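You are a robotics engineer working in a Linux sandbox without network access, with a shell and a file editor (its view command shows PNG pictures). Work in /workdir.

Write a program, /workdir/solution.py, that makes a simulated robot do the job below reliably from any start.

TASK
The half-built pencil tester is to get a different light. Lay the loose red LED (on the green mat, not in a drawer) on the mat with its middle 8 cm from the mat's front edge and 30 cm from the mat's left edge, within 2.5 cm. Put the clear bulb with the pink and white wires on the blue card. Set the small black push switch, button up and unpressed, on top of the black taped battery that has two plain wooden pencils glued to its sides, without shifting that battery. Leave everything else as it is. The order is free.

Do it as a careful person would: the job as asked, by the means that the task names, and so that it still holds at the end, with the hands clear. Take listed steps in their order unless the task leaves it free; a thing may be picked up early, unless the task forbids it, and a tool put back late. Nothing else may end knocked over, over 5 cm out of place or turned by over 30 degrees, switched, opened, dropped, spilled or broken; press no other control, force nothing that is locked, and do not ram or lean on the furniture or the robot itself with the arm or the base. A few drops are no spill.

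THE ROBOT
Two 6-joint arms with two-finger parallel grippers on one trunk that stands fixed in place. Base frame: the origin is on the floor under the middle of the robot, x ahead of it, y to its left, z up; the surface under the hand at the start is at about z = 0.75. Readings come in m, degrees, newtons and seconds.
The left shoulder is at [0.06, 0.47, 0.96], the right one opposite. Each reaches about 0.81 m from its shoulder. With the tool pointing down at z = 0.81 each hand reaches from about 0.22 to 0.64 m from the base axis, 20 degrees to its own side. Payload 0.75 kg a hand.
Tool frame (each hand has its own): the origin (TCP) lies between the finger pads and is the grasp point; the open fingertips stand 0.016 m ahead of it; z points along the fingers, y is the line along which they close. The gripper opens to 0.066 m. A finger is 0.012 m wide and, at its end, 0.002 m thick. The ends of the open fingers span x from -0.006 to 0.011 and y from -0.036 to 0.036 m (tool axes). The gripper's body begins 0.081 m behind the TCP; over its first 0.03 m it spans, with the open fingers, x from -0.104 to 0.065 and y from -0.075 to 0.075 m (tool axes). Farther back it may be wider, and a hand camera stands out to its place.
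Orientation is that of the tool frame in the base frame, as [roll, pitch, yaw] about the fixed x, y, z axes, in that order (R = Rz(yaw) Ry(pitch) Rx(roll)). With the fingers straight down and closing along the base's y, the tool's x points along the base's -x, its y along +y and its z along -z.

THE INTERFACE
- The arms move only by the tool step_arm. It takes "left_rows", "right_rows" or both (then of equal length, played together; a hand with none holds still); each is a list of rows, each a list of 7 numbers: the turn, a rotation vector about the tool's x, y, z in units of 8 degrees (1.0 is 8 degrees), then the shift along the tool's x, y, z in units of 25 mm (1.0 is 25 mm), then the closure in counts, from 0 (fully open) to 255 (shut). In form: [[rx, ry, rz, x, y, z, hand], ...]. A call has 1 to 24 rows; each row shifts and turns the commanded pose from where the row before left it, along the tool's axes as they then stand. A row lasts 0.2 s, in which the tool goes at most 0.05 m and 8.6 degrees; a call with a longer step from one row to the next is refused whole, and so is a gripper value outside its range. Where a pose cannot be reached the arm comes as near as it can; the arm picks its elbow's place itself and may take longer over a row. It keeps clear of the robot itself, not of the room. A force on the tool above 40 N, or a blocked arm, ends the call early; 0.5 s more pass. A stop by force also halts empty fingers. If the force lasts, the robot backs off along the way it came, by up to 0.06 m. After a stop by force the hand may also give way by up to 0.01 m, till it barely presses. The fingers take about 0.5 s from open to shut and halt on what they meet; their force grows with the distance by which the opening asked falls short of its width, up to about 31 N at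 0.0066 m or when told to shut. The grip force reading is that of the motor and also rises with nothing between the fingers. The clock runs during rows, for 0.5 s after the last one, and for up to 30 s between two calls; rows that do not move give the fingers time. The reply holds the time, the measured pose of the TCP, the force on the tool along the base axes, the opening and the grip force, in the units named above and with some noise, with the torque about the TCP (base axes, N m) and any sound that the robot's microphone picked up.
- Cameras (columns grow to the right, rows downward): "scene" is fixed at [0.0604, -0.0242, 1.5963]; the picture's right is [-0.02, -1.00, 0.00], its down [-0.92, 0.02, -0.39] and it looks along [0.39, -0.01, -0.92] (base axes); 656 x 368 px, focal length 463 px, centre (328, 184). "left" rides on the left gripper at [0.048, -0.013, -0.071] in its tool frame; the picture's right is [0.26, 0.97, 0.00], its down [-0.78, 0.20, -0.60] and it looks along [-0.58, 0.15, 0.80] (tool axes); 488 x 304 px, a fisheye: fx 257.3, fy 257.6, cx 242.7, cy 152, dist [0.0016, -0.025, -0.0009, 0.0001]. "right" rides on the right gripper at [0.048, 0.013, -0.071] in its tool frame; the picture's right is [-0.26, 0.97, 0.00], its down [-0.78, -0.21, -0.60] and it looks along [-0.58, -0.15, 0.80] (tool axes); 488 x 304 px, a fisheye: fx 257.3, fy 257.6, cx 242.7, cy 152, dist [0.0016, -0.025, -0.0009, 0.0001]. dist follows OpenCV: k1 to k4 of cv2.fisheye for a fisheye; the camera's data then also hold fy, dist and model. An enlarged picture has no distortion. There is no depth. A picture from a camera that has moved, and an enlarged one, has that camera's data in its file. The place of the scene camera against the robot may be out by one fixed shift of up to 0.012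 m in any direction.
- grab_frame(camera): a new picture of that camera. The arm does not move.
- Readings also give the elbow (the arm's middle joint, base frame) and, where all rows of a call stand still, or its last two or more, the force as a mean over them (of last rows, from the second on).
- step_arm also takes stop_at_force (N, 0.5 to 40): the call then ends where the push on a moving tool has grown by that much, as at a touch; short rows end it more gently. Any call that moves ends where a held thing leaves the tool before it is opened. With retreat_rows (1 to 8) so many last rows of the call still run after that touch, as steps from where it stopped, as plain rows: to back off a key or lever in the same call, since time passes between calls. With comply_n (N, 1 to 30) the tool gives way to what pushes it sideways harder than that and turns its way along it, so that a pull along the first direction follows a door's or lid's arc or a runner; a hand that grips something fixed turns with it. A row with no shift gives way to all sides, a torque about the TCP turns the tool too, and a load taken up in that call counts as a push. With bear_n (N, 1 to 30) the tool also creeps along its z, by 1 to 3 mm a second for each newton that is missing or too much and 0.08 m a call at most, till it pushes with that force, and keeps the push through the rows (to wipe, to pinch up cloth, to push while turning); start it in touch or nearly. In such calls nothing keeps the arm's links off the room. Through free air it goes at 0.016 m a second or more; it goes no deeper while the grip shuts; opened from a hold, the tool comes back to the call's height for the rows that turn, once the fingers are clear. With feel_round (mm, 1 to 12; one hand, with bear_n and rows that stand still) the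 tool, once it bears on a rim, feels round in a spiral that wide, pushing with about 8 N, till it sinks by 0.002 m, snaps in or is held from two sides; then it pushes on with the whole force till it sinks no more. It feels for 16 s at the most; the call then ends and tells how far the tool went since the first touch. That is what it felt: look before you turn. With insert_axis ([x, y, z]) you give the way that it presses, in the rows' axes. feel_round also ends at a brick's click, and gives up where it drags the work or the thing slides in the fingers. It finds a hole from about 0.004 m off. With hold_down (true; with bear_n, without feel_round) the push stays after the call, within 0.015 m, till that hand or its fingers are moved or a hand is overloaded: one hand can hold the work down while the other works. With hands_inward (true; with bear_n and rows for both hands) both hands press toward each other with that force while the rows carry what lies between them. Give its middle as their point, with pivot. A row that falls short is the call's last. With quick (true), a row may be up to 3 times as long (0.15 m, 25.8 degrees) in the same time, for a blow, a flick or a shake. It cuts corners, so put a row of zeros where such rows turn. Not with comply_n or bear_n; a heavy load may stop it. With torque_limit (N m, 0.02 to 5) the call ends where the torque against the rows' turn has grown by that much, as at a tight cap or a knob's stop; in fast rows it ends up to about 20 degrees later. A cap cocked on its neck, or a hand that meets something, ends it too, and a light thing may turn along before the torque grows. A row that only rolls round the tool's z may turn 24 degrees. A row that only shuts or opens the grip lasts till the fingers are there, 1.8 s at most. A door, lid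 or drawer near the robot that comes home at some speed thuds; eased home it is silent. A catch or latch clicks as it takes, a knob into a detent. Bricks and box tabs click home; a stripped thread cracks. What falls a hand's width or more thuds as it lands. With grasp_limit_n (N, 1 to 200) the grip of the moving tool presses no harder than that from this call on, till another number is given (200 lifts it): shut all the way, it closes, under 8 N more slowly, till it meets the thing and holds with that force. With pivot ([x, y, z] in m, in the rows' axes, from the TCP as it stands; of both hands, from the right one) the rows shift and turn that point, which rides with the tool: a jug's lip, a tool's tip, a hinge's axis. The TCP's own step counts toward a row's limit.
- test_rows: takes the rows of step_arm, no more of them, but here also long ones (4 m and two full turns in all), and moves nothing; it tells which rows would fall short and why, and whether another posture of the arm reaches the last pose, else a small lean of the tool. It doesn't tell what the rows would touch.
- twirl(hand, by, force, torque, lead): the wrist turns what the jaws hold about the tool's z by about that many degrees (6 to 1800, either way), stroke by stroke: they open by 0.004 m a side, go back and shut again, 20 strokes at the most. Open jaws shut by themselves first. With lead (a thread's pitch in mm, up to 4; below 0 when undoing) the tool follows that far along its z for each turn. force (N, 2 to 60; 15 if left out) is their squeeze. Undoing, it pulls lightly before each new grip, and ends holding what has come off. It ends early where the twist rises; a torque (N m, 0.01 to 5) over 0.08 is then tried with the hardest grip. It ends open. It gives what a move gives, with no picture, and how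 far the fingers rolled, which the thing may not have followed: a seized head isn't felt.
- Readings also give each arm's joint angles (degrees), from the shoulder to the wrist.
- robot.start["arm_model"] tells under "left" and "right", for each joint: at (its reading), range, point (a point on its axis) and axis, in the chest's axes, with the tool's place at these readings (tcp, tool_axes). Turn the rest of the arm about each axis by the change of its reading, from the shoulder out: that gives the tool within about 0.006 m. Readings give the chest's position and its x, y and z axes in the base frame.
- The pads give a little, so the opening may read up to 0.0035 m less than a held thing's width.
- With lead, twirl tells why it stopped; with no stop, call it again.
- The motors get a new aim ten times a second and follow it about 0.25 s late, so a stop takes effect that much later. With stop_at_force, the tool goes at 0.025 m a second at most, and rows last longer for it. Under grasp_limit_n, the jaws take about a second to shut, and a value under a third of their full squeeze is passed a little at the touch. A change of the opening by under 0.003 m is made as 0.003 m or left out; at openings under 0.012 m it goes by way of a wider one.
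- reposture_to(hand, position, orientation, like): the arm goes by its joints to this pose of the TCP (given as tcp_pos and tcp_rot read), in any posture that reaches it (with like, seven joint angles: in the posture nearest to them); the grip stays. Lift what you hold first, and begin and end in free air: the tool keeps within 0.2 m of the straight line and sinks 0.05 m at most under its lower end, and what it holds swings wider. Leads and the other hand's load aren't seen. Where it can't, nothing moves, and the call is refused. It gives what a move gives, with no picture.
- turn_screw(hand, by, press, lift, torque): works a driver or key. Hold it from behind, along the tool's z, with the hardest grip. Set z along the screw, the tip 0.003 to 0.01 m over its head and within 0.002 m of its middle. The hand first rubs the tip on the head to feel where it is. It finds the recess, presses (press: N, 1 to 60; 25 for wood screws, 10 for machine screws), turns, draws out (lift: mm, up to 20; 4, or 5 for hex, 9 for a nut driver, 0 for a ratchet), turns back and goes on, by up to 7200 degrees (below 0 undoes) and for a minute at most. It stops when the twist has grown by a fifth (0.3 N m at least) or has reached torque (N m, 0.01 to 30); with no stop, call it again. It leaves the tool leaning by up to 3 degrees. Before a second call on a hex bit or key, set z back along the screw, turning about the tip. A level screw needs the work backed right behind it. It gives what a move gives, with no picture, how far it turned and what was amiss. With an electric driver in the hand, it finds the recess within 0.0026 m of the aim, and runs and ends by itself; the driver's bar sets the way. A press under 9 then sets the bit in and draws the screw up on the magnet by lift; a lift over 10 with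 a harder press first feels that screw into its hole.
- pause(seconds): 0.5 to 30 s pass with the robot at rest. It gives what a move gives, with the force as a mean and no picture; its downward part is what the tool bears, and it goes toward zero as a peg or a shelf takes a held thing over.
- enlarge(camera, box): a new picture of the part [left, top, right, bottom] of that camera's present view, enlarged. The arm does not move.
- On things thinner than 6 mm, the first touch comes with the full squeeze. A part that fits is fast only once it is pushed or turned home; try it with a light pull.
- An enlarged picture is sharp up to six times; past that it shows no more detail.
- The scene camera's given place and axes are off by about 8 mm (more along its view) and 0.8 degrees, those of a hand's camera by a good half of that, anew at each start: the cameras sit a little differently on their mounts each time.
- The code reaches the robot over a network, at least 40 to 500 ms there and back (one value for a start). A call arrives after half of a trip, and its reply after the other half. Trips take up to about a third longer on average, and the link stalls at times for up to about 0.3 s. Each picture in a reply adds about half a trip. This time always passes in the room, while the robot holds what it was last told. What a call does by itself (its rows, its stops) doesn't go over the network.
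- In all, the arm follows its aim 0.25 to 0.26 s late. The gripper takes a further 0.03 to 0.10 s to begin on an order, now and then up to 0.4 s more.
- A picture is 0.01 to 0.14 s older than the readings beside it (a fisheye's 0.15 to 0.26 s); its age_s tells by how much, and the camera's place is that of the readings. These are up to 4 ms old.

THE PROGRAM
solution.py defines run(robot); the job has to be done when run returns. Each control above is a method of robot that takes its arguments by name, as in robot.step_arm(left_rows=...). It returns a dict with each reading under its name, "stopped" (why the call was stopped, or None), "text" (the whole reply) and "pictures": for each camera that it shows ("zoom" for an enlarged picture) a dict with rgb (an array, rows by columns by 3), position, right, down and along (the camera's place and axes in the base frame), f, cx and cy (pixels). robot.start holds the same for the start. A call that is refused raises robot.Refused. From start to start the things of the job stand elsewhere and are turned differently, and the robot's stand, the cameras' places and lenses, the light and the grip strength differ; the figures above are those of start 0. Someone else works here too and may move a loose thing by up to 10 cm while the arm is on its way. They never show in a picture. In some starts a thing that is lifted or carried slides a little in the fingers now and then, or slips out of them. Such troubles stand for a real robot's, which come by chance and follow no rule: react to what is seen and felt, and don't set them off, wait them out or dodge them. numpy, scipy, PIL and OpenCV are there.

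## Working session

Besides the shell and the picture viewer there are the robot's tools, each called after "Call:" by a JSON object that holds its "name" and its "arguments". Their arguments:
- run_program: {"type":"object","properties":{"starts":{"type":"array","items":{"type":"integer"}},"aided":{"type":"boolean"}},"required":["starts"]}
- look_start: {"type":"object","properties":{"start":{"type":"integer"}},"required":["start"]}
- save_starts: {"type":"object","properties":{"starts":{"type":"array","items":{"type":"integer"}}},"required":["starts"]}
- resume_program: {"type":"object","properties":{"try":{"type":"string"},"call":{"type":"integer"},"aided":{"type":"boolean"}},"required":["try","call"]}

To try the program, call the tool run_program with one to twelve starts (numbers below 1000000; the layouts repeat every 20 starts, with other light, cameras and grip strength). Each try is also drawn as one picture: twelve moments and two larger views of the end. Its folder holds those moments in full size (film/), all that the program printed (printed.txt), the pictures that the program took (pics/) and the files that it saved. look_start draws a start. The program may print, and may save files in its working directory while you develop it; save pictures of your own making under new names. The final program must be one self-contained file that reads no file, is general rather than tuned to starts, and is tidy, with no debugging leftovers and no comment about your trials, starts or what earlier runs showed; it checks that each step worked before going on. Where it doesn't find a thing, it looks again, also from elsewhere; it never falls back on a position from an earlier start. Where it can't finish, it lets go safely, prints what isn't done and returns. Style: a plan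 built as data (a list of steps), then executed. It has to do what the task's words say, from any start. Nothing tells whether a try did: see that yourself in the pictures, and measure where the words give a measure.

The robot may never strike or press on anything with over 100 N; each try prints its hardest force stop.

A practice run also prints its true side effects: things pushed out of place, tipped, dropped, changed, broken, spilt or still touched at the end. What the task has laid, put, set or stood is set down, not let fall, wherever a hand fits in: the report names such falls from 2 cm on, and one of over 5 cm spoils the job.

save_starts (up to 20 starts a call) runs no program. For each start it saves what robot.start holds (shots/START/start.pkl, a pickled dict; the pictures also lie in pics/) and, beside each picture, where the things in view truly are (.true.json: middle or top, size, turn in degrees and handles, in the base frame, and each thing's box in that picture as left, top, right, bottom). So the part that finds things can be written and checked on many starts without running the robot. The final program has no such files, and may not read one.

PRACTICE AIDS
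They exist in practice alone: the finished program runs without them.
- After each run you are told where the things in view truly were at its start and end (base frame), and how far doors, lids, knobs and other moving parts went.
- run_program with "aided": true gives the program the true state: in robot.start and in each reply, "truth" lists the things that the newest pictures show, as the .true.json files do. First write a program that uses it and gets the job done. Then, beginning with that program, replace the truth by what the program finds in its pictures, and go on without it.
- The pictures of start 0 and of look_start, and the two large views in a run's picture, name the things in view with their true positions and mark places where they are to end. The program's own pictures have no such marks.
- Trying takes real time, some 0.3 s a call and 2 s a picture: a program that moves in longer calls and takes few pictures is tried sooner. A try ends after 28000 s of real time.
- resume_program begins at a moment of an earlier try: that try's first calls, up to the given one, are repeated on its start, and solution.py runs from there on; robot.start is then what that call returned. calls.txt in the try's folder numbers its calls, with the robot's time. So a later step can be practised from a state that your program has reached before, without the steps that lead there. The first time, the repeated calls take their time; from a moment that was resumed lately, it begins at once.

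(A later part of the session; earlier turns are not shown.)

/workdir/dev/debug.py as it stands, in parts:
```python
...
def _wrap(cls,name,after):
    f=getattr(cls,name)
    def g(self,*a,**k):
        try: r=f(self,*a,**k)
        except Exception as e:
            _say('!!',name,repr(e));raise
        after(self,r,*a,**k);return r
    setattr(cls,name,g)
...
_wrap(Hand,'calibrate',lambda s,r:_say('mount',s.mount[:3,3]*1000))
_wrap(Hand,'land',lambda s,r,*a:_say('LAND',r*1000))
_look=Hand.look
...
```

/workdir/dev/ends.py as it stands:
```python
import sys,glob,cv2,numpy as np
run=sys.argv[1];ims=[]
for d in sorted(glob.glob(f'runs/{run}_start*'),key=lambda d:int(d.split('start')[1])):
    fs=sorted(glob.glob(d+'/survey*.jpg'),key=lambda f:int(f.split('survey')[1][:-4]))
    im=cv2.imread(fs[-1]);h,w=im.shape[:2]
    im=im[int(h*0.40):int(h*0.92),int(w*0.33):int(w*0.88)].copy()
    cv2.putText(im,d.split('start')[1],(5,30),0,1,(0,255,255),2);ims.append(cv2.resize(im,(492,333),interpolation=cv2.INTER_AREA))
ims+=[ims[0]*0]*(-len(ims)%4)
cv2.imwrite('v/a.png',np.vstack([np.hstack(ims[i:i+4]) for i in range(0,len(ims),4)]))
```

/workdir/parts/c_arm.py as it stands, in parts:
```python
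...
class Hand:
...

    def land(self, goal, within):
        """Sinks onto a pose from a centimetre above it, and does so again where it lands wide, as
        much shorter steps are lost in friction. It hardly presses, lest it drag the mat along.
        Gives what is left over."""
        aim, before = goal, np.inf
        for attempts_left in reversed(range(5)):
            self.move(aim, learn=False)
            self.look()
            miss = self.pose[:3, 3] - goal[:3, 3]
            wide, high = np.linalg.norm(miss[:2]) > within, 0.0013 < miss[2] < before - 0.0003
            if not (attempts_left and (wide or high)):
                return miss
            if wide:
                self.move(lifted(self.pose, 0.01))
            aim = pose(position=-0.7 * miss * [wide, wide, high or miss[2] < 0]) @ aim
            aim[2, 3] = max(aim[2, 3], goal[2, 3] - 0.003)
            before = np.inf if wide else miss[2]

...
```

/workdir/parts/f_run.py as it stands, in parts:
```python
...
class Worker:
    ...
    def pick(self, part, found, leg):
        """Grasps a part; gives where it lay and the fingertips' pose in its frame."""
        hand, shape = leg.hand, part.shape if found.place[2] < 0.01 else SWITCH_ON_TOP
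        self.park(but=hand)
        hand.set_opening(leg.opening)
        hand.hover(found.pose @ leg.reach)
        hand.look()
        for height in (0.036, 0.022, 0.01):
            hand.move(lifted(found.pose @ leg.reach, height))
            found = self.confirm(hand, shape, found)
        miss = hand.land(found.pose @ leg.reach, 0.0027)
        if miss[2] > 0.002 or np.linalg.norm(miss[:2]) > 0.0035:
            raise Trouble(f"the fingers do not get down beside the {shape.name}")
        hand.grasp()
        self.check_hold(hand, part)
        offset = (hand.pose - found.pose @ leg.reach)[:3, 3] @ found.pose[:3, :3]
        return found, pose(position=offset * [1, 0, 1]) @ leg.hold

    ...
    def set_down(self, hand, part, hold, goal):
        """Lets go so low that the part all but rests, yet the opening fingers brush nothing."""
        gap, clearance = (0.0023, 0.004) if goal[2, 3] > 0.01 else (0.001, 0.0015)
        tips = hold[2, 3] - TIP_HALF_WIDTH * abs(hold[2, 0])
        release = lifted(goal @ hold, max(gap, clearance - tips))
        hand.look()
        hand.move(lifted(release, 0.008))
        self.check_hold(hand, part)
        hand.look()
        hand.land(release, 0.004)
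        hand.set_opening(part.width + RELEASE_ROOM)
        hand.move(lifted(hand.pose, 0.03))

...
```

View /workdir/v/a.png

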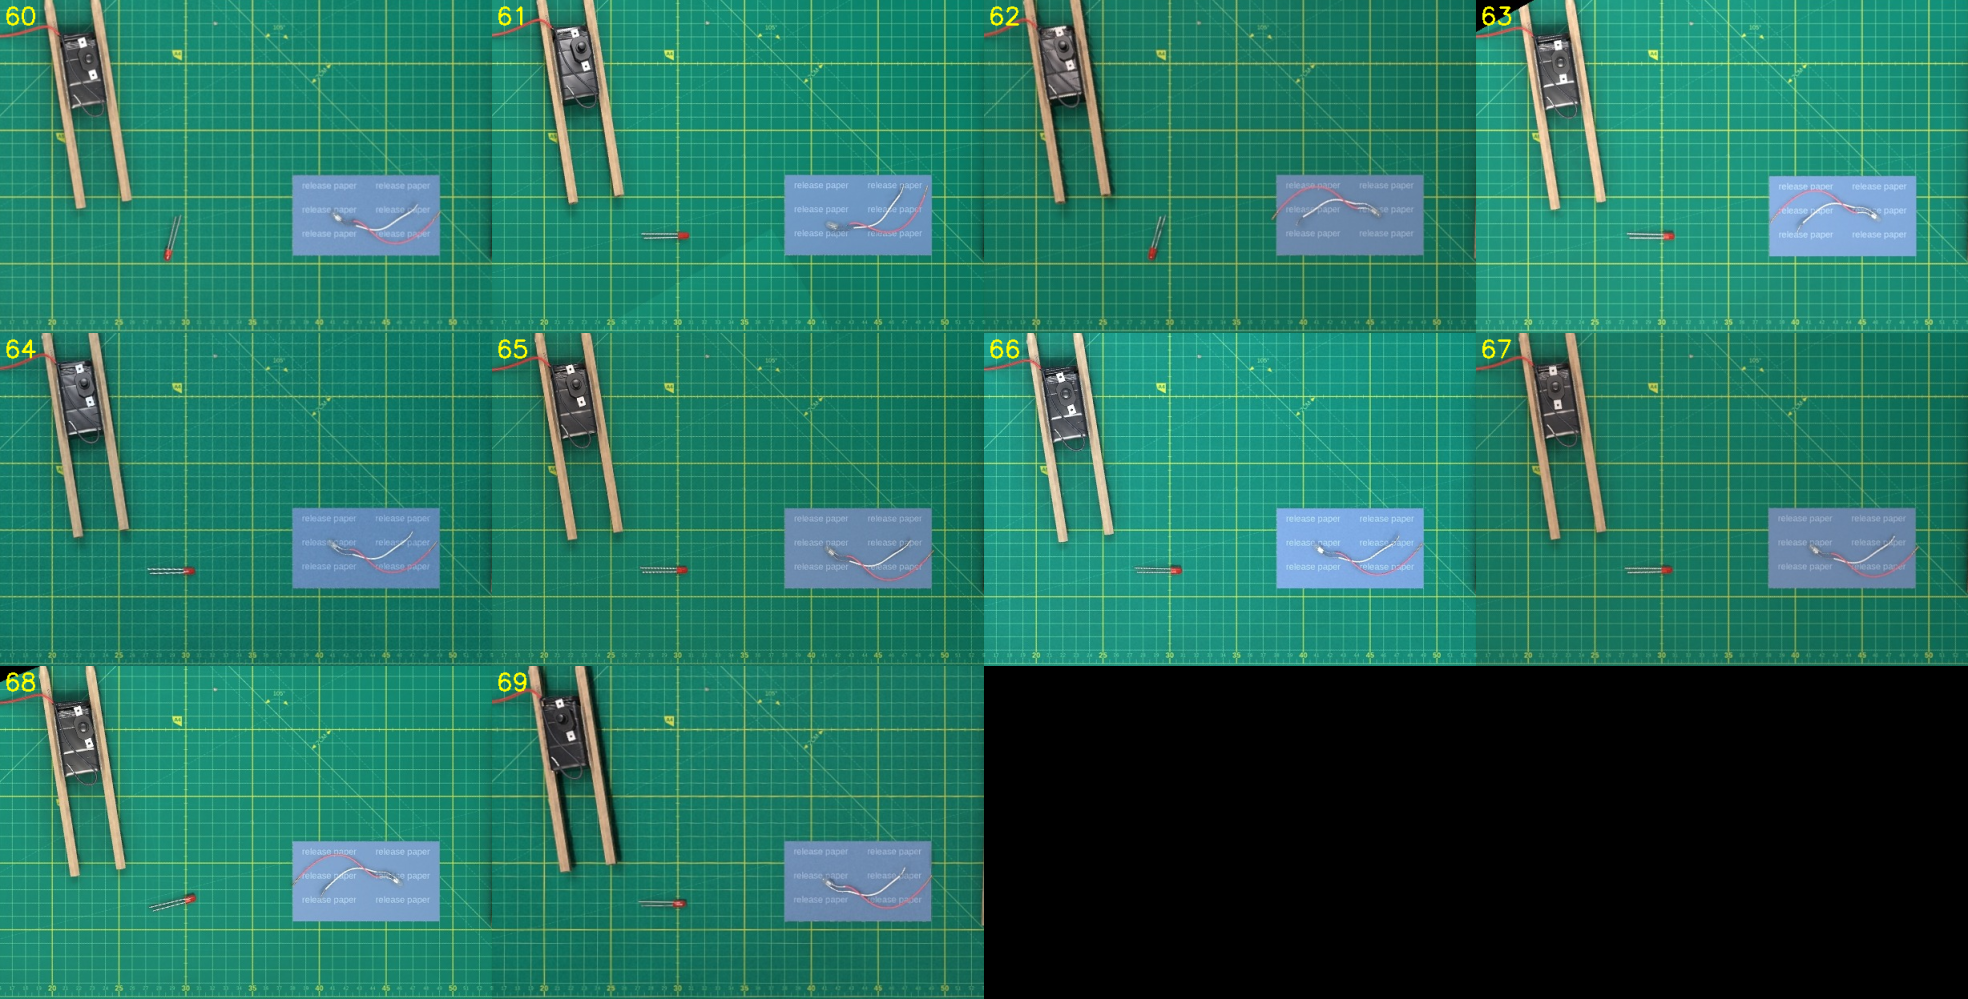

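```bash
cd /workdir; tail -n 42 runs/024_start68/log.txt | cut -c1-150; grep "find battery" runs/024_start6[0-9]/log.txt | awk -F: '{a[$1]=a[$1] substr($2,16,14) "|"} END{for(k in a) print k, a[k]}' | sort | cut -c10-200
```

```text
137s move l 1 to [  85.2 -314.    80. ] 105 miss [ 0.1 -0.3  1.3] 0.1deg op 11.8 G 0.1
survey 2
  find wired bulb [  96.7 -468.     0. ] -130 sc 0.71 1
  find blue card [  96.4 -444.8    0. ] 90 sc 0.92 1
  find red LED [  83.3 -313.2    0. ] -76 sc 0.79 1
  find push switch [ 260.6 -362.4    0. ] 71 sc 0.84 1
  find battery [ 202.8 -232.4    0. ] 9 sc 0.96 1
  find push switch none
PLAN push switch right lean -30 skew 0 open 24 spot [ 9.5 -3.8 18. ] 10 battery
open 0.0235 -> 0.0238 G 0.0 t 149.3
  look [ 0.1  1.5 -0.4] [-0.2 -0.9  0.1]
154s move r 1 to [ 261.6 -359.5   40.2] -109 miss [-1.   0.1 -0.5] 0.3deg op 23.8 G 0.1
  track 9 push switch [ 260.6 -362.6    0. ] 71 sc 0.74 d [ 0.  -0.2  0. ] 0
157s move r 1 to [ 261.6 -359.6   26.2] -109 miss [-0.1  0.1  0.2] 0.1deg op 23.8 G 0.1
  track 10 push switch [ 260.4 -362.8    0. ] 71 sc 0.68 d [-0.2 -0.2  0. ] 0
160s move r 1 to [ 261.4 -359.8   14.2] -109 miss [-0.3 -0.4  0.2] 0.2deg op 23.8 G 0.0
  track 11 push switch [ 261.2 -362.     0. ] 68 sc 0.64 d [0.8 0.8 0. ] -4
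162s move r 1 to [ 262.4 -359.1    4.2] -113 miss [ 1.1 -1.4  0.9] 0.5deg op 23.8 G 0.0
LAND [ 1.  -1.4  0.8]
open 0 -> 0.0122 G 8.4 t 164.3
open 0 -> 0.0125 G 3.7 t 165.4
167s move r 1 to [ 262.4 -360.3   14.6] -112 miss [-0.7 -0.7 -1.1] 0.2deg op 12.5 G 4.0
171s move r 8 to [ 253.  -316.6   17.6] -127 miss [-0.6 -2.6 -1.8] 0.4deg op 12.5 G 4.1
174s move r 8 to [ 237.7 -272.7   27.6] -144 miss [-0.5  0.8 -0.5] 0.3deg op 12.5 G 4.0
178s move r 8 to [ 214.7 -234.    32.6] -161 miss [-0.8 -0.6 -1.8] 0.2deg op 12.5 G 3.9
  track 12 battery [ 201.5 -233.2    0. ] 9 sc 0.81 d [-1.3 -0.8  0. ] 0
180s move r 1 to [ 214.7 -234.    32.4] -161 miss [-1.  -0.5 -1.1] 0.1deg op 12.5 G 3.9
182s move r 1 to [ 214.7 -234.    24.4] -161 miss [0.1 2.5 2.1] 0.5deg op 12.5 G 4.3
184s move r 1 to [ 214.7 -234.    23. ] -161 miss [-1.3 -2.  -2.5] 0.7deg op 12.5 G 3.3
LAND [-1.5 -2.2 -3.9]
open 0.0195 -> 0.0195 G 0.2 t 186.4
188s move r 1 to [ 213.5 -236.3   50.7] -161 miss [0.1 1.7 2.9] 0.5deg op 19.5 G 0.0
  track 13 push switch [ 213.3 -233.9   18. ] 19 sc 0.60 d [0.5 0.8 0. ] 0
191s move r 1 to [ 213.3 -234.2   80. ] -161 miss [-0.7 -0.4  0.6] 0.1deg op 19.5 G 0.0
survey 3
  find wired bulb [  96.7 -468.     0. ] -130 sc 0.70 1
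  find blue card [  96.4 -444.8    0. ] 90 sc 0.92 1
  find red LED [  83.3 -313.2    0. ] -76 sc 0.79 1
  find push switch none
  find battery [ 201.8 -229.4    0. ] 9 sc 0.96 1
  find push switch [ 212.  -234.5   18. ] 18 sc 0.68 1
end 194.6
start60/log.txt [ 202.8 -232.2|[ 202.8 -232.2|[ 202.8 -232.2|[ 202.8 -232.6|
start61/log.txt [ 202.8 -232.6|[ 202.8 -232.6|[ 202.8 -232.6|[ 202.8 -232.6|
start62/log.txt [ 202.4 -232. |[ 202.4 -232. |[ 202.4 -232. |[ 202.4 -232. |[ 202.4 -232. |
start63/log.txt [ 202.8 -232.4|[ 202.8 -232.4|[ 202.8 -232.4|[ 202.8 -232.4|[ 202.8 -232.4|[ 202.8 -232.4|[ 202.8 -232.4|
start64/log.txt [ 203.2 -232. |[ 203.2 -232. |[ 203.2 -232. |[ 203.2 -232. |
start65/log.txt [ 203.2 -232.4|[ 203.2 -232.4|[ 202.8 -232.4|[ 202.2 -232. |
start66/log.txt [ 203.2 -232. |[ 203.2 -232.3|[ 203.2 -232.3|[ 203.2 -232.3|
start67/log.txt [ 202.8 -232.4|[ 203.2 -232. |[ 203.2 -232. |[ 202.8 -232. |[ 203.2 -232. |[ 202.8 -232. |[ 203.2 -232. |
start68/log.txt [ 202.8 -232.4|[ 202.8 -232.4|[ 202.8 -232.4|[ 201.8 -229.4|
start69/log.txt [ 202.8 -231.2|[ 202.8 -231.2|[ 202.8 -231.2|[ 202.8 -231.2|[ 202.8 -231.2|[ 202.8 -231.2|
```

```bash
cd /workdir; python3 - <<'E'
def sub(p,a,b):
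    s=open(p).read();assert s.count(a)==1,(p,a,s.count(a));open(p,'w').write(s.replace(a,b))
sub('parts/c_arm.py','def land(self, goal, within):','def land(self, goal, within, above):')
sub('parts/c_arm.py','0.0013 < miss[2] < before - 0.0003','above < miss[2] < before - 0.0003')
sub('parts/f_run.py','hand.land(found.pose @ leg.reach, 0.0027)','hand.land(found.pose @ leg.reach, within=0.0027, above=0.0013)')
sub('parts/f_run.py','hand.land(release, 0.004)','hand.land(release, within=0.004, above=0.003)')
sub('parts/f_run.py','(0.0023, 0.004) if goal','(0.0026, 0.0043) if goal')
sub('dev/debug.py',"_wrap(Hand,'land',lambda s,r,*a:","_wrap(Hand,'land',lambda s,r,*a,**k:")
E
cat parts/*.py dev/debug.py > solution.py; python3 -c "import solution"
```

```text
(no output)
```

Call:
{"name": "run_program", "arguments": {"starts": [70,71,72,73,74,75,76,77,78,79]}}

```text
start 70: the program ran to its end; ended at 175 s after 150 calls; force stops 0; side effects: none; picture: runs/025_start70/film.png
truly, at the start (base frame, m): push switch middle [0.453, -0.059, 0.756], turned 111.0 degrees; taped battery middle [0.427, 0.073, 0.762], turned -81.0 degrees; release card middle [0.32, -0.14, 0.753], turned -90.0 degrees; led middle [0.311, 0.189, 0.756], turned -90.0 degrees; craft mat top [0.374, 0.005, 0.753], turned -90.0 degrees; pencil middle [0.373, -0.24, 0.756], turned -2.0 degrees; pencil middle [0.378, -0.27, 0.756], turned 2.0 degrees; brass wool tin middle [0.42, -0.326, 0.766], turned -90.0 degrees; wire middle [0.419, 0.075, 0.772]; glued pencil middle [0.41, 0.088, 0.762], turned 9.0 degrees; glued pencil middle [0.414, 0.053, 0.762], turned 9.0 degrees; battery clip middle [0.453, 0.077, 0.762], turned -81.0 degrees; wire middle [0.467, 0.159,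 0.756]; craft mat middle [0.449, 0.005, 0.751], turned -90.0 degrees; finished pencil tester middle [0.441, 0.381, 0.762], turned -15.0 degrees; silicone drip pad middle [0.605, -0.415, 0.751], turned -90.0 degrees
truly, at the end (base frame, m): push switch middle [0.437, 0.074, 0.774], turned -162.0 degrees; taped battery middle [0.426, 0.073, 0.762], turned -81.0 degrees; wired led middle [0.323, -0.157, 0.756], turned -131.0 degrees; release card middle [0.32, -0.14, 0.753], turned -90.0 degrees; led middle [0.304, 0.004, 0.756], turned -90.0 degrees; craft mat top [0.374, 0.005, 0.753], turned -90.0 degrees; soldering iron middle [0.414, -0.506, 0.784], turned -90.0 degrees; beech block middle [0.403, 0.611, 0.754], turned -103.0 degrees; soldering iron stand middle [0.415, -0.49, 0.773], turned -90.0 degrees; acrylic bar middle [0.437, 0.594, 0.752], turned -88.0 degrees; steel bar middle [0.471, 0.618, 0.752], turned -96.0 degrees; glass test dish middle [0.445, 0.72, 0.765], turned -90.0 degrees; copper strip middle [0.505, 0.6, 0.751], turned -81.0 degrees; finished pencil tester middle [0.441, 0.381, 0.762], turned -15.0 degrees; brass wool tin middle [0.42, -0.326, 0.766], turned -90.0 degrees; pencil middle [0.378, -0.27, 0.756], turned 2.0 degrees
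truly, parts that move: push switch button slides from 0 (shut) to 2 (open) mm: -0 at the start, -0 to -0 on the way, -0 at the end; tester button slides from 0 (shut) to 2 (open) mm: -0 at the start, -0 to -0 on the way, -0 at the end

start 71: the program ran to its end; ended at 234 s after 234 calls; force stops 0; side effects: none; picture: runs/025_start71/film.png
truly, at the start (base frame, m): push switch middle [0.458, -0.03, 0.756], turned 101.0 degrees; taped battery middle [0.427, 0.123, 0.762], turned -81.0 degrees; release card middle [0.32, -0.09, 0.753], turned -90.0 degrees; led middle [0.358, 0.208, 0.756], turned -90.0 degrees; craft mat top [0.374, 0.055, 0.753], turned -90.0 degrees; pencil middle [0.373, -0.19, 0.756], turned -2.0 degrees; wire middle [0.419, 0.125, 0.772]; glued pencil middle [0.41, 0.137, 0.762], turned 9.0 degrees; glued pencil middle [0.414, 0.103, 0.762], turned 9.0 degrees; pencil middle [0.378, -0.22, 0.756], turned 2.0 degrees; battery clip middle [0.453, 0.127, 0.762], turned -81.0 degrees; wire middle [0.467, 0.209, 0.756]; craft mat middle [0.449, 0.055, 0.751], turned -90.0 degrees; brass wool tin middle [0.42, -0.276, 0.766], turned -90.0 degrees; tester button middle [0.439, 0.426, 0.777], slid to -0.0 (shut 0.0, open 0.002); finished pencil tester middle [0.441, 0.431, 0.762], turned -15.0 degrees
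truly, at the end (base frame, m): push switch middle [0.436, 0.12, 0.774], turned -161.0 degrees; taped battery middle [0.427, 0.123, 0.762], turned -81.0 degrees; release card middle [0.32, -0.09, 0.753], turned -90.0 degrees; craft mat top [0.374, 0.055, 0.753], turned -90.0 degrees; soldering iron middle [0.414, -0.457, 0.784], turned -90.0 degrees; beech block middle [0.403, 0.661, 0.754], turned -103.0 degrees; soldering iron stand middle [0.415, -0.44, 0.773], turned -90.0 degrees; acrylic bar middle [0.437, 0.644, 0.752], turned -88.0 degrees; finished pencil tester middle [0.441, 0.431, 0.762], turned -15.0 degrees; glass test dish middle [0.445, 0.77, 0.765], turned -90.0 degrees; brass wool tin middle [0.42, -0.276, 0.766], turned -90.0 degrees; electric pencil sharpener middle [0.595, 0.55, 0.798], turned -90.0 degrees; solder reel middle [0.571, -0.559, 0.762], turned -70.0 degrees; battery meter middle [0.57, 0.435, 0.762], turned -98.0 degrees; pencil middle [0.378, -0.22, 0.756], turned 2.0 degrees; glue gun cord middle [0.6, -0.545, 0.757]
truly, parts that move: tester button slides from 0 (shut) to 2 (open) mm: -0 at the start, -0 to -0 on the way, -0 at the end; shavings drawer slides from 0 (shut) to 48 (open) mm: -0 at the start, -0 to -0 on the way, -0 at the end; push switch button slides from 0 (shut) to 2 (open) mm: -0 at the start, -0 to -0 on the way, -0 at the end

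start 72: the program ran to its end; ended at 271 s after 217 calls; force stops 0; side effects: none; picture: runs/025_start72/film.png
truly, at the start (base frame, m): push switch middle [0.484, 0.042, 0.756], turned -109.0 degrees; taped battery middle [0.427, 0.173, 0.762], turned -81.0 degrees; release card middle [0.32, -0.04, 0.753], turned -90.0 degrees; led middle [0.316, 0.282, 0.756], turned -90.0 degrees; craft mat top [0.374, 0.105, 0.753], turned -90.0 degrees; pencil middle [0.373, -0.14, 0.756], turned -2.0 degrees; pencil middle [0.378, -0.17, 0.756], turned 2.0 degrees; wire middle [0.467, 0.259, 0.756]; brass wool tin middle [0.42, -0.226, 0.766], turned -90.0 degrees; wire middle [0.419, 0.175, 0.772]; glued pencil middle [0.41, 0.187, 0.762], turned 9.0 degrees; battery clip middle [0.453, 0.177, 0.762], turned -81.0 degrees; finished pencil tester middle [0.441, 0.481, 0.762], turned -15.0 degrees; glued pencil middle [0.414, 0.153, 0.762], turned 9.0 degrees; craft mat middle [0.449, 0.105, 0.751], turned -90.0 degrees; battery meter middle [0.57, 0.485, 0.762], turned -98.0 degrees
truly, at the end (base frame, m): push switch middle [0.436, 0.169, 0.774], turned -160.0 degrees; taped battery middle [0.427, 0.173, 0.762], turned -81.0 degrees; release card middle [0.32, -0.04, 0.753], turned -90.0 degrees; led middle [0.304, 0.104, 0.756], turned -90.0 degrees; craft mat top [0.374, 0.105, 0.753], turned -90.0 degrees; soldering iron middle [0.414, -0.407, 0.784], turned -90.0 degrees; finished pencil tester middle [0.441, 0.481, 0.762], turned -15.0 degrees; soldering iron stand middle [0.415, -0.39, 0.773], turned -90.0 degrees; solder reel middle [0.571, -0.509, 0.762], turned -70.0 degrees; pliers middle [0.407, -0.801, 0.758], turned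 -90.0 degrees; battery meter middle [0.57, 0.485, 0.762], turned -98.0 degrees; soldering iron cord middle [0.574, -0.619, 0.76]; brass wool tin middle [0.42, -0.226, 0.766], turned -90.0 degrees; glue gun cord middle [0.6, -0.495, 0.757]; wire middle [0.467, 0.259, 0.756]; pencil middle [0.378, -0.17, 0.756], turned 2.0 degrees
truly, parts that move: shavings drawer slides from 0 (shut) to 48 (open) mm: -0 at the start, -0 to -0 on the way, -0 at the end; push switch button slides from 0 (shut) to 2 (open) mm: -0 at the start, -0 to -0 on the way, -0 at the end
Trying to set the push switch on the battery: the push switch is no longer where it was.

start 73: the program ran to its end; ended at 211 s after 160 calls; force stops 0; side effects: none; picture: runs/025_start73/film.png
truly, at the start (base frame, m): push switch middle [0.502, -0.104, 0.756], turned -163.0 degrees; taped battery middle [0.477, 0.023, 0.762], turned -81.0 degrees; release card middle [0.37, -0.19, 0.753], turned -90.0 degrees; led middle [0.346, 0.141, 0.756], turned -90.0 degrees; craft mat top [0.424, -0.045, 0.753], turned -90.0 degrees; glued pencil middle [0.46, 0.038, 0.762], turned 9.0 degrees; wire middle [0.469, 0.025, 0.772]; wire middle [0.517, 0.109, 0.756]; pencil middle [0.423, -0.29, 0.756], turned -2.0 degrees; glued pencil middle [0.464, 0.003, 0.762], turned 9.0 degrees; battery clip middle [0.503, 0.027, 0.762], turned -81.0 degrees; pencil middle [0.428, -0.32, 0.756], turned 2.0 degrees; brass wool tin middle [0.47, -0.376, 0.766], turned -90.0 degrees; push switch button middle [0.502, -0.104, 0.762], slid to -0.0 (shut 0.0, open 0.002); craft mat middle [0.499, -0.045, 0.751], turned -90.0 degrees; finished pencil tester middle [0.491, 0.331, 0.762], turned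 -15.0 degrees
truly, at the end (base frame, m): push switch middle [0.487, 0.022, 0.774], turned -161.0 degrees; taped battery middle [0.477, 0.023, 0.762], turned -81.0 degrees; release card middle [0.37, -0.19, 0.753], turned -90.0 degrees; led middle [0.354, -0.045, 0.756], turned -75.0 degrees; craft mat top [0.424, -0.045, 0.753], turned -90.0 degrees; soldering iron middle [0.464, -0.556, 0.784], turned -90.0 degrees; beech block middle [0.453, 0.561, 0.754], turned -103.0 degrees; soldering iron stand middle [0.465, -0.54, 0.773], turned -90.0 degrees; acrylic bar middle [0.487, 0.544, 0.752], turned -88.0 degrees; brass wool tin middle [0.47, -0.376, 0.766], turned -90.0 degrees; pencil middle [0.428, -0.32, 0.756], turned 2.0 degrees; steel bar middle [0.521, 0.568, 0.752], turned -96.0 degrees; pencil middle [0.423, -0.29, 0.756], turned -2.0 degrees; copper strip middle [0.555, 0.55, 0.751], turned -81.0 degrees; finished pencil tester middle [0.491, 0.331, 0.762], turned -15.0 degrees; wire middle [0.375, -0.174, 0.755]
truly, parts that move: push switch button slides from 0 (shut) to 2 (open) mm: -0 at the start, -0 to -0 on the way, -0 at the end; tester button slides from 0 (shut) to 2 (open) mm: -0 at the start, -0 to -0 on the way, -0 at the end

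start 74: the program ran to its end; ended at 269 s after 255 calls; force stops 0; side effects: none; picture: runs/025_start74/film.png
truly, at the start (base frame, m): push switch middle [0.46, -0.054, 0.756], turned 53.0 degrees; taped battery middle [0.427, 0.073, 0.762], turned -81.0 degrees; release card middle [0.32, -0.14, 0.753], turned -90.0 degrees; craft mat top [0.374, 0.005, 0.753], turned -90.0 degrees; pencil middle [0.373, -0.24, 0.756], turned -2.0 degrees; pencil middle [0.378, -0.27, 0.756], turned 2.0 degrees; wire middle [0.429, -0.001, 0.754]; craft mat middle [0.449, 0.005, 0.751], turned -90.0 degrees; brass wool tin middle [0.42, -0.326, 0.766], turned -90.0 degrees; glued pencil middle [0.414, 0.053, 0.762], turned 9.0 degrees; wire middle [0.419, 0.075, 0.772]; battery clip middle [0.453, 0.077, 0.762], turned -81.0 degrees; glued pencil middle [0.41, 0.087, 0.762], turned 9.0 degrees; wire middle [0.467, 0.159, 0.756]; finished pencil tester middle [0.441, 0.381, 0.762], turned -15.0 degrees; silicone drip pad middle [0.605, -0.415, 0.751], turned -90.0 degrees
truly, at the end (base frame, m): push switch middle [0.438, 0.069, 0.774], turned 19.0 degrees; taped battery middle [0.427, 0.073, 0.762], turned -81.0 degrees; wired led middle [0.316, -0.125, 0.756], turned 49.0 degrees; release card middle [0.32, -0.14, 0.753], turned -90.0 degrees; led middle [0.305, 0.005, 0.756], turned -90.0 degrees; craft mat top [0.374, 0.005, 0.753], turned -90.0 degrees; soldering iron middle [0.414, -0.507, 0.784], turned -90.0 degrees; beech block middle [0.403, 0.611, 0.754], turned -103.0 degrees; soldering iron stand middle [0.415, -0.49, 0.773], turned -90.0 degrees; acrylic bar middle [0.437, 0.594, 0.752], turned -88.0 degrees; steel bar middle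 [0.471, 0.618, 0.752], turned -96.0 degrees; finished pencil tester middle [0.441, 0.381, 0.762], turned -15.0 degrees; brass wool tin middle [0.42, -0.326, 0.766], turned -90.0 degrees; copper strip middle [0.505, 0.6, 0.751], turned -81.0 degrees; pencil middle [0.378, -0.27, 0.756], turned 2.0 degrees; pencil middle [0.373, -0.24, 0.756], turned -2.0 degrees
truly, parts that move: push switch button slides from 0 (shut) to 2 (open) mm: -0 at the start, -0 to -0 on the way, -0 at the end; tester button slides from 0 (shut) to 2 (open) mm: -0 at the start, -0 to -0 on the way, -0 at the end

start 75: the program ran to its end; ended at 232 s after 214 calls; force stops 0; side effects: none; picture: runs/025_start75/film.png
truly, at the start (base frame, m): push switch middle [0.461, -0.073, 0.756], turned -156.0 degrees; taped battery middle [0.427, 0.073, 0.762], turned -81.0 degrees; release card middle [0.32, -0.14, 0.753], turned -90.0 degrees; led middle [0.296, 0.118, 0.756], turned -90.0 degrees; craft mat top [0.374, 0.005, 0.753], turned -90.0 degrees; wire middle [0.419, 0.075, 0.772]; glued pencil middle [0.41, 0.087, 0.762], turned 9.0 degrees; glued pencil middle [0.414, 0.053, 0.762], turned 9.0 degrees; pencil middle [0.373, -0.24, 0.756], turned -2.0 degrees; battery clip middle [0.453, 0.077, 0.762], turned -81.0 degrees; wire middle [0.467, 0.159, 0.756]; pencil middle [0.378, -0.27, 0.756], turned 2.0 degrees; brass wool tin middle [0.42, -0.325, 0.766], turned -90.0 degrees; craft mat middle [0.449, 0.005, 0.751], turned -90.0 degrees; finished pencil tester middle [0.441, 0.381, 0.762], turned -15.0 degrees; soldering iron stand middle [0.415, -0.49, 0.773], turned -90.0 degrees
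truly, at the end (base frame, m): push switch middle [0.438, 0.071, 0.774], turned -161.0 degrees; taped battery middle [0.427, 0.073, 0.762], turned -81.0 degrees; wired led middle [0.317, -0.123, 0.756], turned 49.0 degrees; release card middle [0.32, -0.14, 0.753], turned -90.0 degrees; craft mat top [0.374, 0.005, 0.753], turned -90.0 degrees; soldering iron middle [0.414, -0.507, 0.784], turned -90.0 degrees; beech block middle [0.403, 0.611, 0.754], turned -103.0 degrees; soldering iron stand middle [0.415, -0.49, 0.773], turned -90.0 degrees; acrylic bar middle [0.437, 0.594, 0.752], turned -88.0 degrees; steel bar middle [0.471, 0.618, 0.752], turned -96.0 degrees; glass test dish middle [0.445, 0.72, 0.765], turned -90.0 degrees; finished pencil tester middle [0.441, 0.381, 0.762], turned -15.0 degrees; brass wool tin middle [0.42, -0.325, 0.766], turned -90.0 degrees; copper strip middle [0.505, 0.6, 0.751], turned -81.0 degrees; pencil middle [0.378, -0.27, 0.756], turned 2.0 degrees; water beaker middle [0.44, 0.825, 0.796], turned -90.0 degrees
truly, parts that move: tester button slides from 0 (shut) to 2 (open) mm: -0 at the start, -0 to -0 on the way, -0 at the end; push switch button slides from 0 (shut) to 2 (open) mm: -0 at the start, -0 to -0 on the way, -0 at the end
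Trying to set the push switch on the battery: the push switch is no longer where it was.

start 76: the program ran to its end; ended at 206 s after 178 calls; force stops 0; side effects: none; picture: runs/025_start76/film.png
truly, at the start (base frame, m): push switch middle [0.517, -0.123, 0.756], turned -39.0 degrees; taped battery middle [0.477, 0.023, 0.762], turned -81.0 degrees; release card middle [0.37, -0.19, 0.753], turned -90.0 degrees; led middle [0.387, 0.199, 0.756], turned -90.0 degrees; craft mat top [0.424, -0.045, 0.753], turned -90.0 degrees; pencil middle [0.423, -0.29, 0.756], turned -2.0 degrees; pencil middle [0.428, -0.32, 0.756], turned 2.0 degrees; brass wool tin middle [0.47, -0.376, 0.766], turned -90.0 degrees; glued pencil middle [0.46, 0.037, 0.762], turned 9.0 degrees; wire middle [0.469, 0.025, 0.772]; glued pencil middle [0.464, 0.003, 0.762], turned 9.0 degrees; wire middle [0.517, 0.109, 0.756]; battery clip middle [0.503, 0.027, 0.762], turned -81.0 degrees; craft mat middle [0.499, -0.045, 0.751], turned -90.0 degrees; finished pencil tester middle [0.491, 0.331, 0.762], turned -15.0 degrees; soldering iron stand middle [0.465, -0.54, 0.773], turned -90.0 degrees
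truly, at the end (base frame, m): push switch middle [0.488, 0.022, 0.774], turned 19.0 degrees; taped battery middle [0.477, 0.023, 0.762], turned -81.0 degrees; wired led middle [0.371, -0.172, 0.756], turned 40.0 degrees; release card middle [0.37, -0.19, 0.753], turned -90.0 degrees; led middle [0.354, -0.045, 0.756], turned -75.0 degrees; craft mat top [0.424, -0.045, 0.753], turned -90.0 degrees; soldering iron middle [0.464, -0.557, 0.784], turned -90.0 degrees; soldering iron stand middle [0.465, -0.54, 0.773], turned -90.0 degrees; brass wool tin middle [0.47, -0.376, 0.766], turned -90.0 degrees; pencil middle [0.428, -0.32, 0.756], turned 2.0 degrees; pencil middle [0.423, -0.29, 0.756], turned -2.0 degrees; finished pencil tester middle [0.491, 0.331, 0.762], turned -15.0 degrees; wire middle [0.356, -0.211, 0.754]; wire middle [0.364, -0.205, 0.755]; solder reel middle [0.621, -0.659, 0.762], turned -70.0 degrees; hot glue gun middle [0.652, -0.475, 0.765], turned -129.0 degrees
truly, parts that move: tester button slides from 0 (shut) to 2 (open) mm: -0 at the start, -0 to -0 on the way, -0 at the end; push switch button slides from 0 (shut) to 2 (open) mm: -0 at the start, -0 to -0 on the way, -0 at the end

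start 77: the program ran to its end; ended at 536 s after 334 calls; force stops 0; side effects: none; picture: runs/025_start77/film.png
truly, at the start (base frame, m): push switch middle [0.456, -0.068, 0.756], turned -167.0 degrees; taped battery middle [0.427, 0.073, 0.762], turned -81.0 degrees; release card middle [0.32, -0.14, 0.753], turned -90.0 degrees; led middle [0.326, 0.248, 0.756], turned -90.0 degrees; craft mat top [0.374, 0.005, 0.753], turned -90.0 degrees; tester button middle [0.439, 0.376, 0.777], slid to -0.0 (shut 0.0, open 0.002); wire middle [0.467, 0.159, 0.756]; finished pencil tester middle [0.441, 0.381, 0.762], turned -15.0 degrees; glued pencil middle [0.41, 0.088, 0.762], turned 9.0 degrees; wire middle [0.419, 0.075, 0.772]; battery clip middle [0.453, 0.077, 0.762], turned -81.0 degrees; glued pencil middle [0.414, 0.053, 0.762], turned 9.0 degrees; battery meter middle [0.57, 0.385, 0.762], turned -98.0 degrees; pencil middle [0.373, -0.24, 0.756], turned -2.0 degrees; push switch button middle [0.456, -0.068, 0.762], slid to -0.0 (shut 0.0, open 0.002); pencil middle [0.378, -0.27, 0.756], turned 2.0 degrees
truly, at the end (base frame, m): push switch middle [0.436, 0.07, 0.774], turned -161.0 degrees; taped battery middle [0.427, 0.073, 0.762], turned -81.0 degrees; wired led middle [0.318, -0.123, 0.756], turned 51.0 degrees; release card middle [0.32, -0.14, 0.753], turned -90.0 degrees; led middle [0.305, 0.005, 0.756], turned -90.0 degrees; craft mat top [0.374, 0.005, 0.753], turned -90.0 degrees; soldering iron middle [0.414, -0.506, 0.784], turned -90.0 degrees; beech block middle [0.403, 0.611, 0.754], turned -103.0 degrees; soldering iron stand middle [0.415, -0.49, 0.773], turned -90.0 degrees; acrylic bar middle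 [0.437, 0.594, 0.752], turned -88.0 degrees; steel bar middle [0.471, 0.618, 0.752], turned -96.0 degrees; glass test dish middle [0.445, 0.72, 0.765], turned -90.0 degrees; tester button middle [0.439, 0.376, 0.777], slid to -0.0 (shut 0.0, open 0.002); brass wool tin middle [0.42, -0.326, 0.766], turned -90.0 degrees; copper strip middle [0.505, 0.6, 0.751], turned -81.0 degrees; finished pencil tester middle [0.441, 0.381, 0.762], turned -15.0 degrees
truly, parts that move: tester button slides from 0 (shut) to 2 (open) mm: -0 at the start, -0 to -0 on the way, -0 at the end; push switch button slides from 0 (shut) to 2 (open) mm: -0 at the start, -0 to -0 on the way, -0 at the end
Trying to put the wired bulb on the blue card: the wired bulb is no longer where it was.
Trying to set the push switch on the battery: the left arm was stopped: stopped in row 6 (left hand): the held thing left the tool; the commanded pose is now the measured one.
Trying to put the wired bulb on the blue card: the wired bulb is no longer where it was.
Trying to put the wired bulb on the blue card: the wired bulb is no longer where it was.

start 78: the program ran to its end; ended at 163 s after 165 calls; force stops 0; side effects: none; picture: runs/025_start78/film.png
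truly, at the start (base frame, m): push switch middle [0.534, -0.108, 0.756], turned -109.0 degrees; taped battery middle [0.477, 0.023, 0.762], turned -81.0 degrees; release card middle [0.37, -0.19, 0.753], turned -90.0 degrees; led middle [0.341, 0.061, 0.756], turned -90.0 degrees; craft mat top [0.424, -0.045, 0.753], turned -90.0 degrees; wire middle [0.469, 0.025, 0.772]; glued pencil middle [0.46, 0.037, 0.762], turned 9.0 degrees; glued pencil middle [0.464, 0.003, 0.762], turned 9.0 degrees; pencil middle [0.423, -0.29, 0.756], turned -2.0 degrees; pencil middle [0.428, -0.32, 0.756], turned 2.0 degrees; battery clip middle [0.503, 0.027, 0.762], turned -81.0 degrees; brass wool tin middle [0.47, -0.376, 0.766], turned -90.0 degrees; wire middle [0.517, 0.109, 0.756]; craft mat middle [0.499, -0.045, 0.751], turned -90.0 degrees; soldering iron stand middle [0.465, -0.54, 0.773], turned -90.0 degrees; soldering iron middle [0.464, -0.557, 0.784], turned -90.0 degrees
truly, at the end (base frame, m): push switch middle [0.485, 0.019, 0.774], turned -161.0 degrees; taped battery middle [0.476, 0.022, 0.762], turned -81.0 degrees; release card middle [0.371, -0.191, 0.753], turned -90.0 degrees; led middle [0.355, -0.047, 0.756], turned -89.0 degrees; craft mat top [0.424, -0.045, 0.753], turned -90.0 degrees; soldering iron middle [0.464, -0.557, 0.784], turned -90.0 degrees; beech block middle [0.453, 0.561, 0.754], turned -103.0 degrees; soldering iron stand middle [0.465, -0.54, 0.773], turned -90.0 degrees; acrylic bar middle [0.487, 0.544, 0.752], turned -88.0 degrees; brass wool tin middle [0.47, -0.376, 0.766], turned -90.0 degrees; pencil middle [0.428, -0.32, 0.756], turned 2.0 degrees; glass test dish middle [0.495, 0.67, 0.765], turned -90.0 degrees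; steel bar middle [0.521, 0.568, 0.752], turned -96.0 degrees; pencil middle [0.423, -0.29, 0.756], turned -2.0 degrees; copper strip middle [0.555, 0.55, 0.751], turned -81.0 degrees; water beaker middle [0.49, 0.775, 0.796], turned -90.0 degrees
truly, parts that move: push switch button slides from 0 (shut) to 2 (open) mm: -0 at the start, -0 to -0 on the way, -0 at the end

start 79: the program ran to its end; ended at 201 s after 167 calls; force stops 0; side effects: none; picture: runs/025_start79/film.png
truly, at the start (base frame, m): push switch middle [0.484, -0.107, 0.756], turned -109.0 degrees; taped battery middle [0.427, 0.023, 0.762], turned -81.0 degrees; release card middle [0.32, -0.19, 0.753], turned -90.0 degrees; led middle [0.298, 0.078, 0.756], turned -90.0 degrees; craft mat top [0.374, -0.045, 0.753], turned -90.0 degrees; wire middle [0.419, 0.025, 0.772]; glued pencil middle [0.41, 0.038, 0.762], turned 9.0 degrees; pencil middle [0.373, -0.29, 0.756], turned -2.0 degrees; glued pencil middle [0.414, 0.003, 0.762], turned 9.0 degrees; wire middle [0.467, 0.109, 0.756]; pencil middle [0.378, -0.32, 0.756], turned 2.0 degrees; battery clip middle [0.453, 0.027, 0.762], turned -81.0 degrees; brass wool tin middle [0.42, -0.376, 0.766], turned -90.0 degrees; wire middle [0.452, -0.027, 0.754]; tester button middle [0.439, 0.326, 0.777], slid to -0.0 (shut 0.0, open 0.002); craft mat middle [0.449, -0.045, 0.751], turned -90.0 degrees
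truly, at the end (base frame, m): push switch middle [0.436, 0.02, 0.774], turned -161.0 degrees; taped battery middle [0.427, 0.023, 0.762], turned -81.0 degrees; release card middle [0.32, -0.19, 0.754], turned -90.0 degrees; led middle [0.304, -0.046, 0.756], turned -90.0 degrees; craft mat top [0.374, -0.045, 0.753], turned -90.0 degrees; soldering iron middle [0.414, -0.556, 0.784], turned -90.0 degrees; beech block middle [0.403, 0.561, 0.754], turned -103.0 degrees; soldering iron stand middle [0.415, -0.54, 0.773], turned -90.0 degrees; acrylic bar middle [0.437, 0.544, 0.752], turned -88.0 degrees; steel bar middle [0.471, 0.568, 0.752], turned -96.0 degrees; brass wool tin middle [0.42, -0.376, 0.766], turned -90.0 degrees; glass test dish middle [0.445, 0.67, 0.765], turned -90.0 degrees; pencil middle [0.378, -0.32, 0.756], turned 2.0 degrees; copper strip middle [0.505, 0.55, 0.751], turned -81.0 degrees; water beaker middle [0.44, 0.775, 0.796], turned -90.0 degrees; pencil middle [0.373, -0.29, 0.756], turned -2.0 degrees
truly, parts that move: tester button slides from 0 (shut) to 2 (open) mm: -0 at the start, -0 to -0 on the way, -0 at the end; push switch button slides from 0 (shut) to 2 (open) mm: -0 at the start, -0 to -0 on the way, -0 at the end
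```

```bash
cd /workdir; python3 dev/ends.py 025; grep -E "PLAN|!!|LAND|survey|track|find wired|find push" runs/025_start77/log.txt | cut -c1-120; for s in 70 71 72 73 74 75 76 78 79; do echo -n "$s: "; grep -E "track.*bulb" runs/025_start$s/log.txt | sed 's/.*sc \([0-9.]*\).*/\1/' | tr '\n' ' '; echo; done;  for s in 60 61 62 63 64 65 66 67 68 69; do echo -n "$s: "; grep -E "track.*bulb" runs/024_start$s/log.txt | sed 's/.*sc \([0-9.]*\).*/\1/' | tr '\n' ' '; echo; done
```

```text
survey 0
  find wired bulb [ 310.9 -292.3    0. ] -137 sc 0.56 1
  find push switch [ 232.5 -373.     0. ] 13 sc 0.80 1
  find push switch none
PLAN wired bulb right lean -30 skew 0 open 16 spot [-24.    0.    0.8] 140 blue card
  track 0 wired bulb [ 310.9 -291.6    0. ] -138 sc 0.65 d [0.  0.7 0. ] -0
  track 1 wired bulb [ 311.  -291.7    0. ] -137 sc 0.60 d [ 0.2 -0.1  0. ] 1
  track 2 wired bulb none
!! advance Trouble('the wired bulb is no longer where it was')
survey 1
  find wired bulb [ 310.9 -292.3    0. ] -137 sc 0.56 1
  find push switch [ 232.5 -373.     0. ] 13 sc 0.80 1
  find push switch none
PLAN red LED left lean 0 skew 0 open 16 spot [  80.  -313.7    0. ] -90 None
  track 3 red LED [102.7 -70.5   0. ] -89 sc 0.79 d [ 0.2 -0.7  0. ] 1
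  track 4 red LED [102.7 -70.9   0. ] -90 sc 0.79 d [ 0.  -0.4  0. ] -1
  track 5 red LED [102.7 -71.1   0. ] -90 sc 0.77 d [ 0.  -0.2  0. ] 0
LAND [-0.1  0.1 -0.3]
LAND [ 1.  -0.9  1.1]
  track 6 red LED [  81.1 -313.7    0. ] -90 sc 0.79 d [1.1 0.  0. ] -0
survey 2
  find wired bulb [ 310.9 -292.1    0. ] -138 sc 0.55 1
  find push switch [ 232.5 -373.     0. ] 13 sc 0.80 1
  find push switch none
PLAN push switch right lean -8 skew 0 open 24 spot [ 120. -300.    0.] 15 None
  track 7 push switch [ 232.3 -373.     0. ] 13 sc 0.78 d [-0.2  0.   0. ] 0
  track 8 push switch [ 232.3 -373.     0. ] 13 sc 0.77 d [0. 0. 0.] 0
  track 9 push switch [ 232.3 -373.2    0. ] 13 sc 0.74 d [ 0.  -0.2  0. ] 0
LAND [ 0.2  0.3 -0.3]
LAND [-0.3 -0.3 -1.3]
  track 10 push switch [ 119.7 -300.3    0. ] 16 sc 0.62 d [-0.3 -0.3  0. ] 1
survey 3
  find wired bulb [ 311.  -292.3    0. ] -137 sc 0.55 1
  find push switch [ 119.8 -300.8    0. ] 15 sc 0.81 1
  find push switch none
PLAN push switch left lean 0 skew 0 open 24 spot [ 9.5 -3.8 18. ] 10 battery
  track 11 push switch [ 119.6 -300.6    0. ] 16 sc 0.82 d [-0.2  0.2  0. ] 1
  track 12 push switch [ 119.8 -300.6    0. ] 16 sc 0.82 d [0.2 0.  0. ] 0
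  track 13 push switch [ 119.6 -300.6    0. ] 16 sc 0.82 d [-0.2  0.   0. ] 0
LAND [0.5 0.5 0.4]
!! move Stopped('the left arm was stopped: stopped in row 6 (left hand): the held thing left the tool; the commanded pos
!! advance Stopped('the left arm was stopped: stopped in row 6 (left hand): the held thing left the tool; the commanded 
survey 4
  find wired bulb [ 311.  -292.3    0. ] -137 sc 0.55 1
  find push switch [ 119.8 -302.4    0. ] 12 sc 0.80 1
  find push switch none
PLAN wired bulb right lean -30 skew 0 open 16 spot [-24.    0.    0.8] 140 blue card
  track 14 wired bulb [ 311.  -291.9    0. ] -138 sc 0.64 d [-0.5 -0.4  0. ] 2
  track 15 wired bulb [ 311. -292.    0.] -137 sc 0.61 d [ 0.  -0.2  0. ] 0
  track 16 wired bulb none
!! advance Trouble('the wired bulb is no longer where it was')
survey 5
  find wired bulb [ 311.  -292.3    0. ] -137 sc 0.54 1
  find push switch [ 119.8 -302.4    0. ] 12 sc 0.80 1
  find push switch none
PLAN push switch left lean 0 skew 0 open 24 spot [ 9.5 -3.8 18. ] 10 battery
  track 17 push switch [ 120.1 -302.2    0. ] 11 sc 0.61 d [0.3 0.2 0. ] -1
  track 18 push switch [ 120.2 -302.6    0. ] 11 sc 0.60 d [ 0.2 -0.4  0. ] 0
  track 19 push switch [ 120.1 -302.8    0. ] 11 sc 0.62 d [-0.1 -0.2  0. ] 0
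LAND [ 0.2  1.  -1.5]
  track 20 battery [ 201.7 -232.8    0. ] 9 sc 0.93 d [-1.1 -0.5  0. ] 0
LAND [-0.4 -0.5  2. ]
  track 21 push switch [ 212.5 -235.5   18. ] 19 sc 0.67 d [-0.3 -0.8  0. ] 0
survey 6
  find wired bulb [ 311.  -292.3    0. ] -137 sc 0.55 1
  find push switch none
  find push switch [ 213.4 -234.7   18. ] -161 sc 0.61 1
PLAN wired bulb right lean -30 skew 0 open 16 spot [-24.    0.    0.8] 140 blue card
  track 22 wired bulb [ 310.9 -292.     0. ] -138 sc 0.64 d [-0.3  0.2  0. ] 1
  track 23 wired bulb [ 310.9 -292.2    0. ] -138 sc 0.61 d [ 0.  -0.2  0. ] 0
  track 24 wired bulb none
!! advance Trouble('the wired bulb is no longer where it was')
survey 7
  find wired bulb [ 311.  -292.3    0. ] -137 sc 0.55 1
  find push switch none
  find push switch [ 213.4 -234.7   18. ] 19 sc 0.61 1
PLAN wired bulb right lean 23 skew 24 open 21 spot [24.   0.   0.8] -40 blue card
  track 25 wired bulb [ 311.  -292.2    0. ] -138 sc 0.79 d [ 0.  -0.2  0. ] 2
  track 26 wired bulb [ 311.  -291.9    0. ] -138 sc 0.79 d [0.  0.3 0. ] 0
  track 27 wired bulb [ 311.  -291.9    0. ] -138 sc 0.80 d [0. 0. 0.] 0
LAND [1.1 0.8 1.6]
  track 28 blue card [  96.4 -444.8    0. ] 89 sc 0.86 d [0.  0.5 0. ] -1
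LAND [-0.1 -0.1  0.4]
  track 29 wired bulb [  96.  -421.9    0.8] 51 sc 0.74 d [-0.5 -0.7  0. ] 1
survey 8
  find wired bulb [  96.3 -422.5    0. ] 50 sc 0.75 1
  find push switch none
  find push switch [ 213.2 -234.8   18. ] 19 sc 0.60 1
70: 0.56 0.52 0.64 0.46 
71: 0.77 0.76 0.75 0.76 0.79 0.79 0.80 0.79 
72: 0.74 0.73 0.73 0.60 
73: 0.59 0.50 0.61 0.65 
74: 0.77 0.76 0.75 0.77 0.79 0.79 0.79 0.68 
75: 0.67 0.67 0.67 0.69 
76: 0.78 0.77 0.77 0.77 
78: 0.80 0.81 0.80 0.80 
79: 0.65 0.49 0.48 0.72 
60: 0.80 0.80 0.80 0.77 
61: 0.69 0.68 0.66 0.64 
62: 0.53 0.48 0.50   track 4 wired bulb none 
63: 0.71 0.47 0.59 0.70 
64: 0.78 0.78 0.79 0.69 
65: 0.79 0.78 0.77 0.74 
66: 0.78 0.77 0.75 0.79 
67: 0.70 0.69 0.67 0.70 0.80 0.80 0.80 0.72 
68: 0.47 0.49 0.71 0.47 
69: 0.75 0.72 0.71 0.74 0.80 0.80 0.80 0.78 
```

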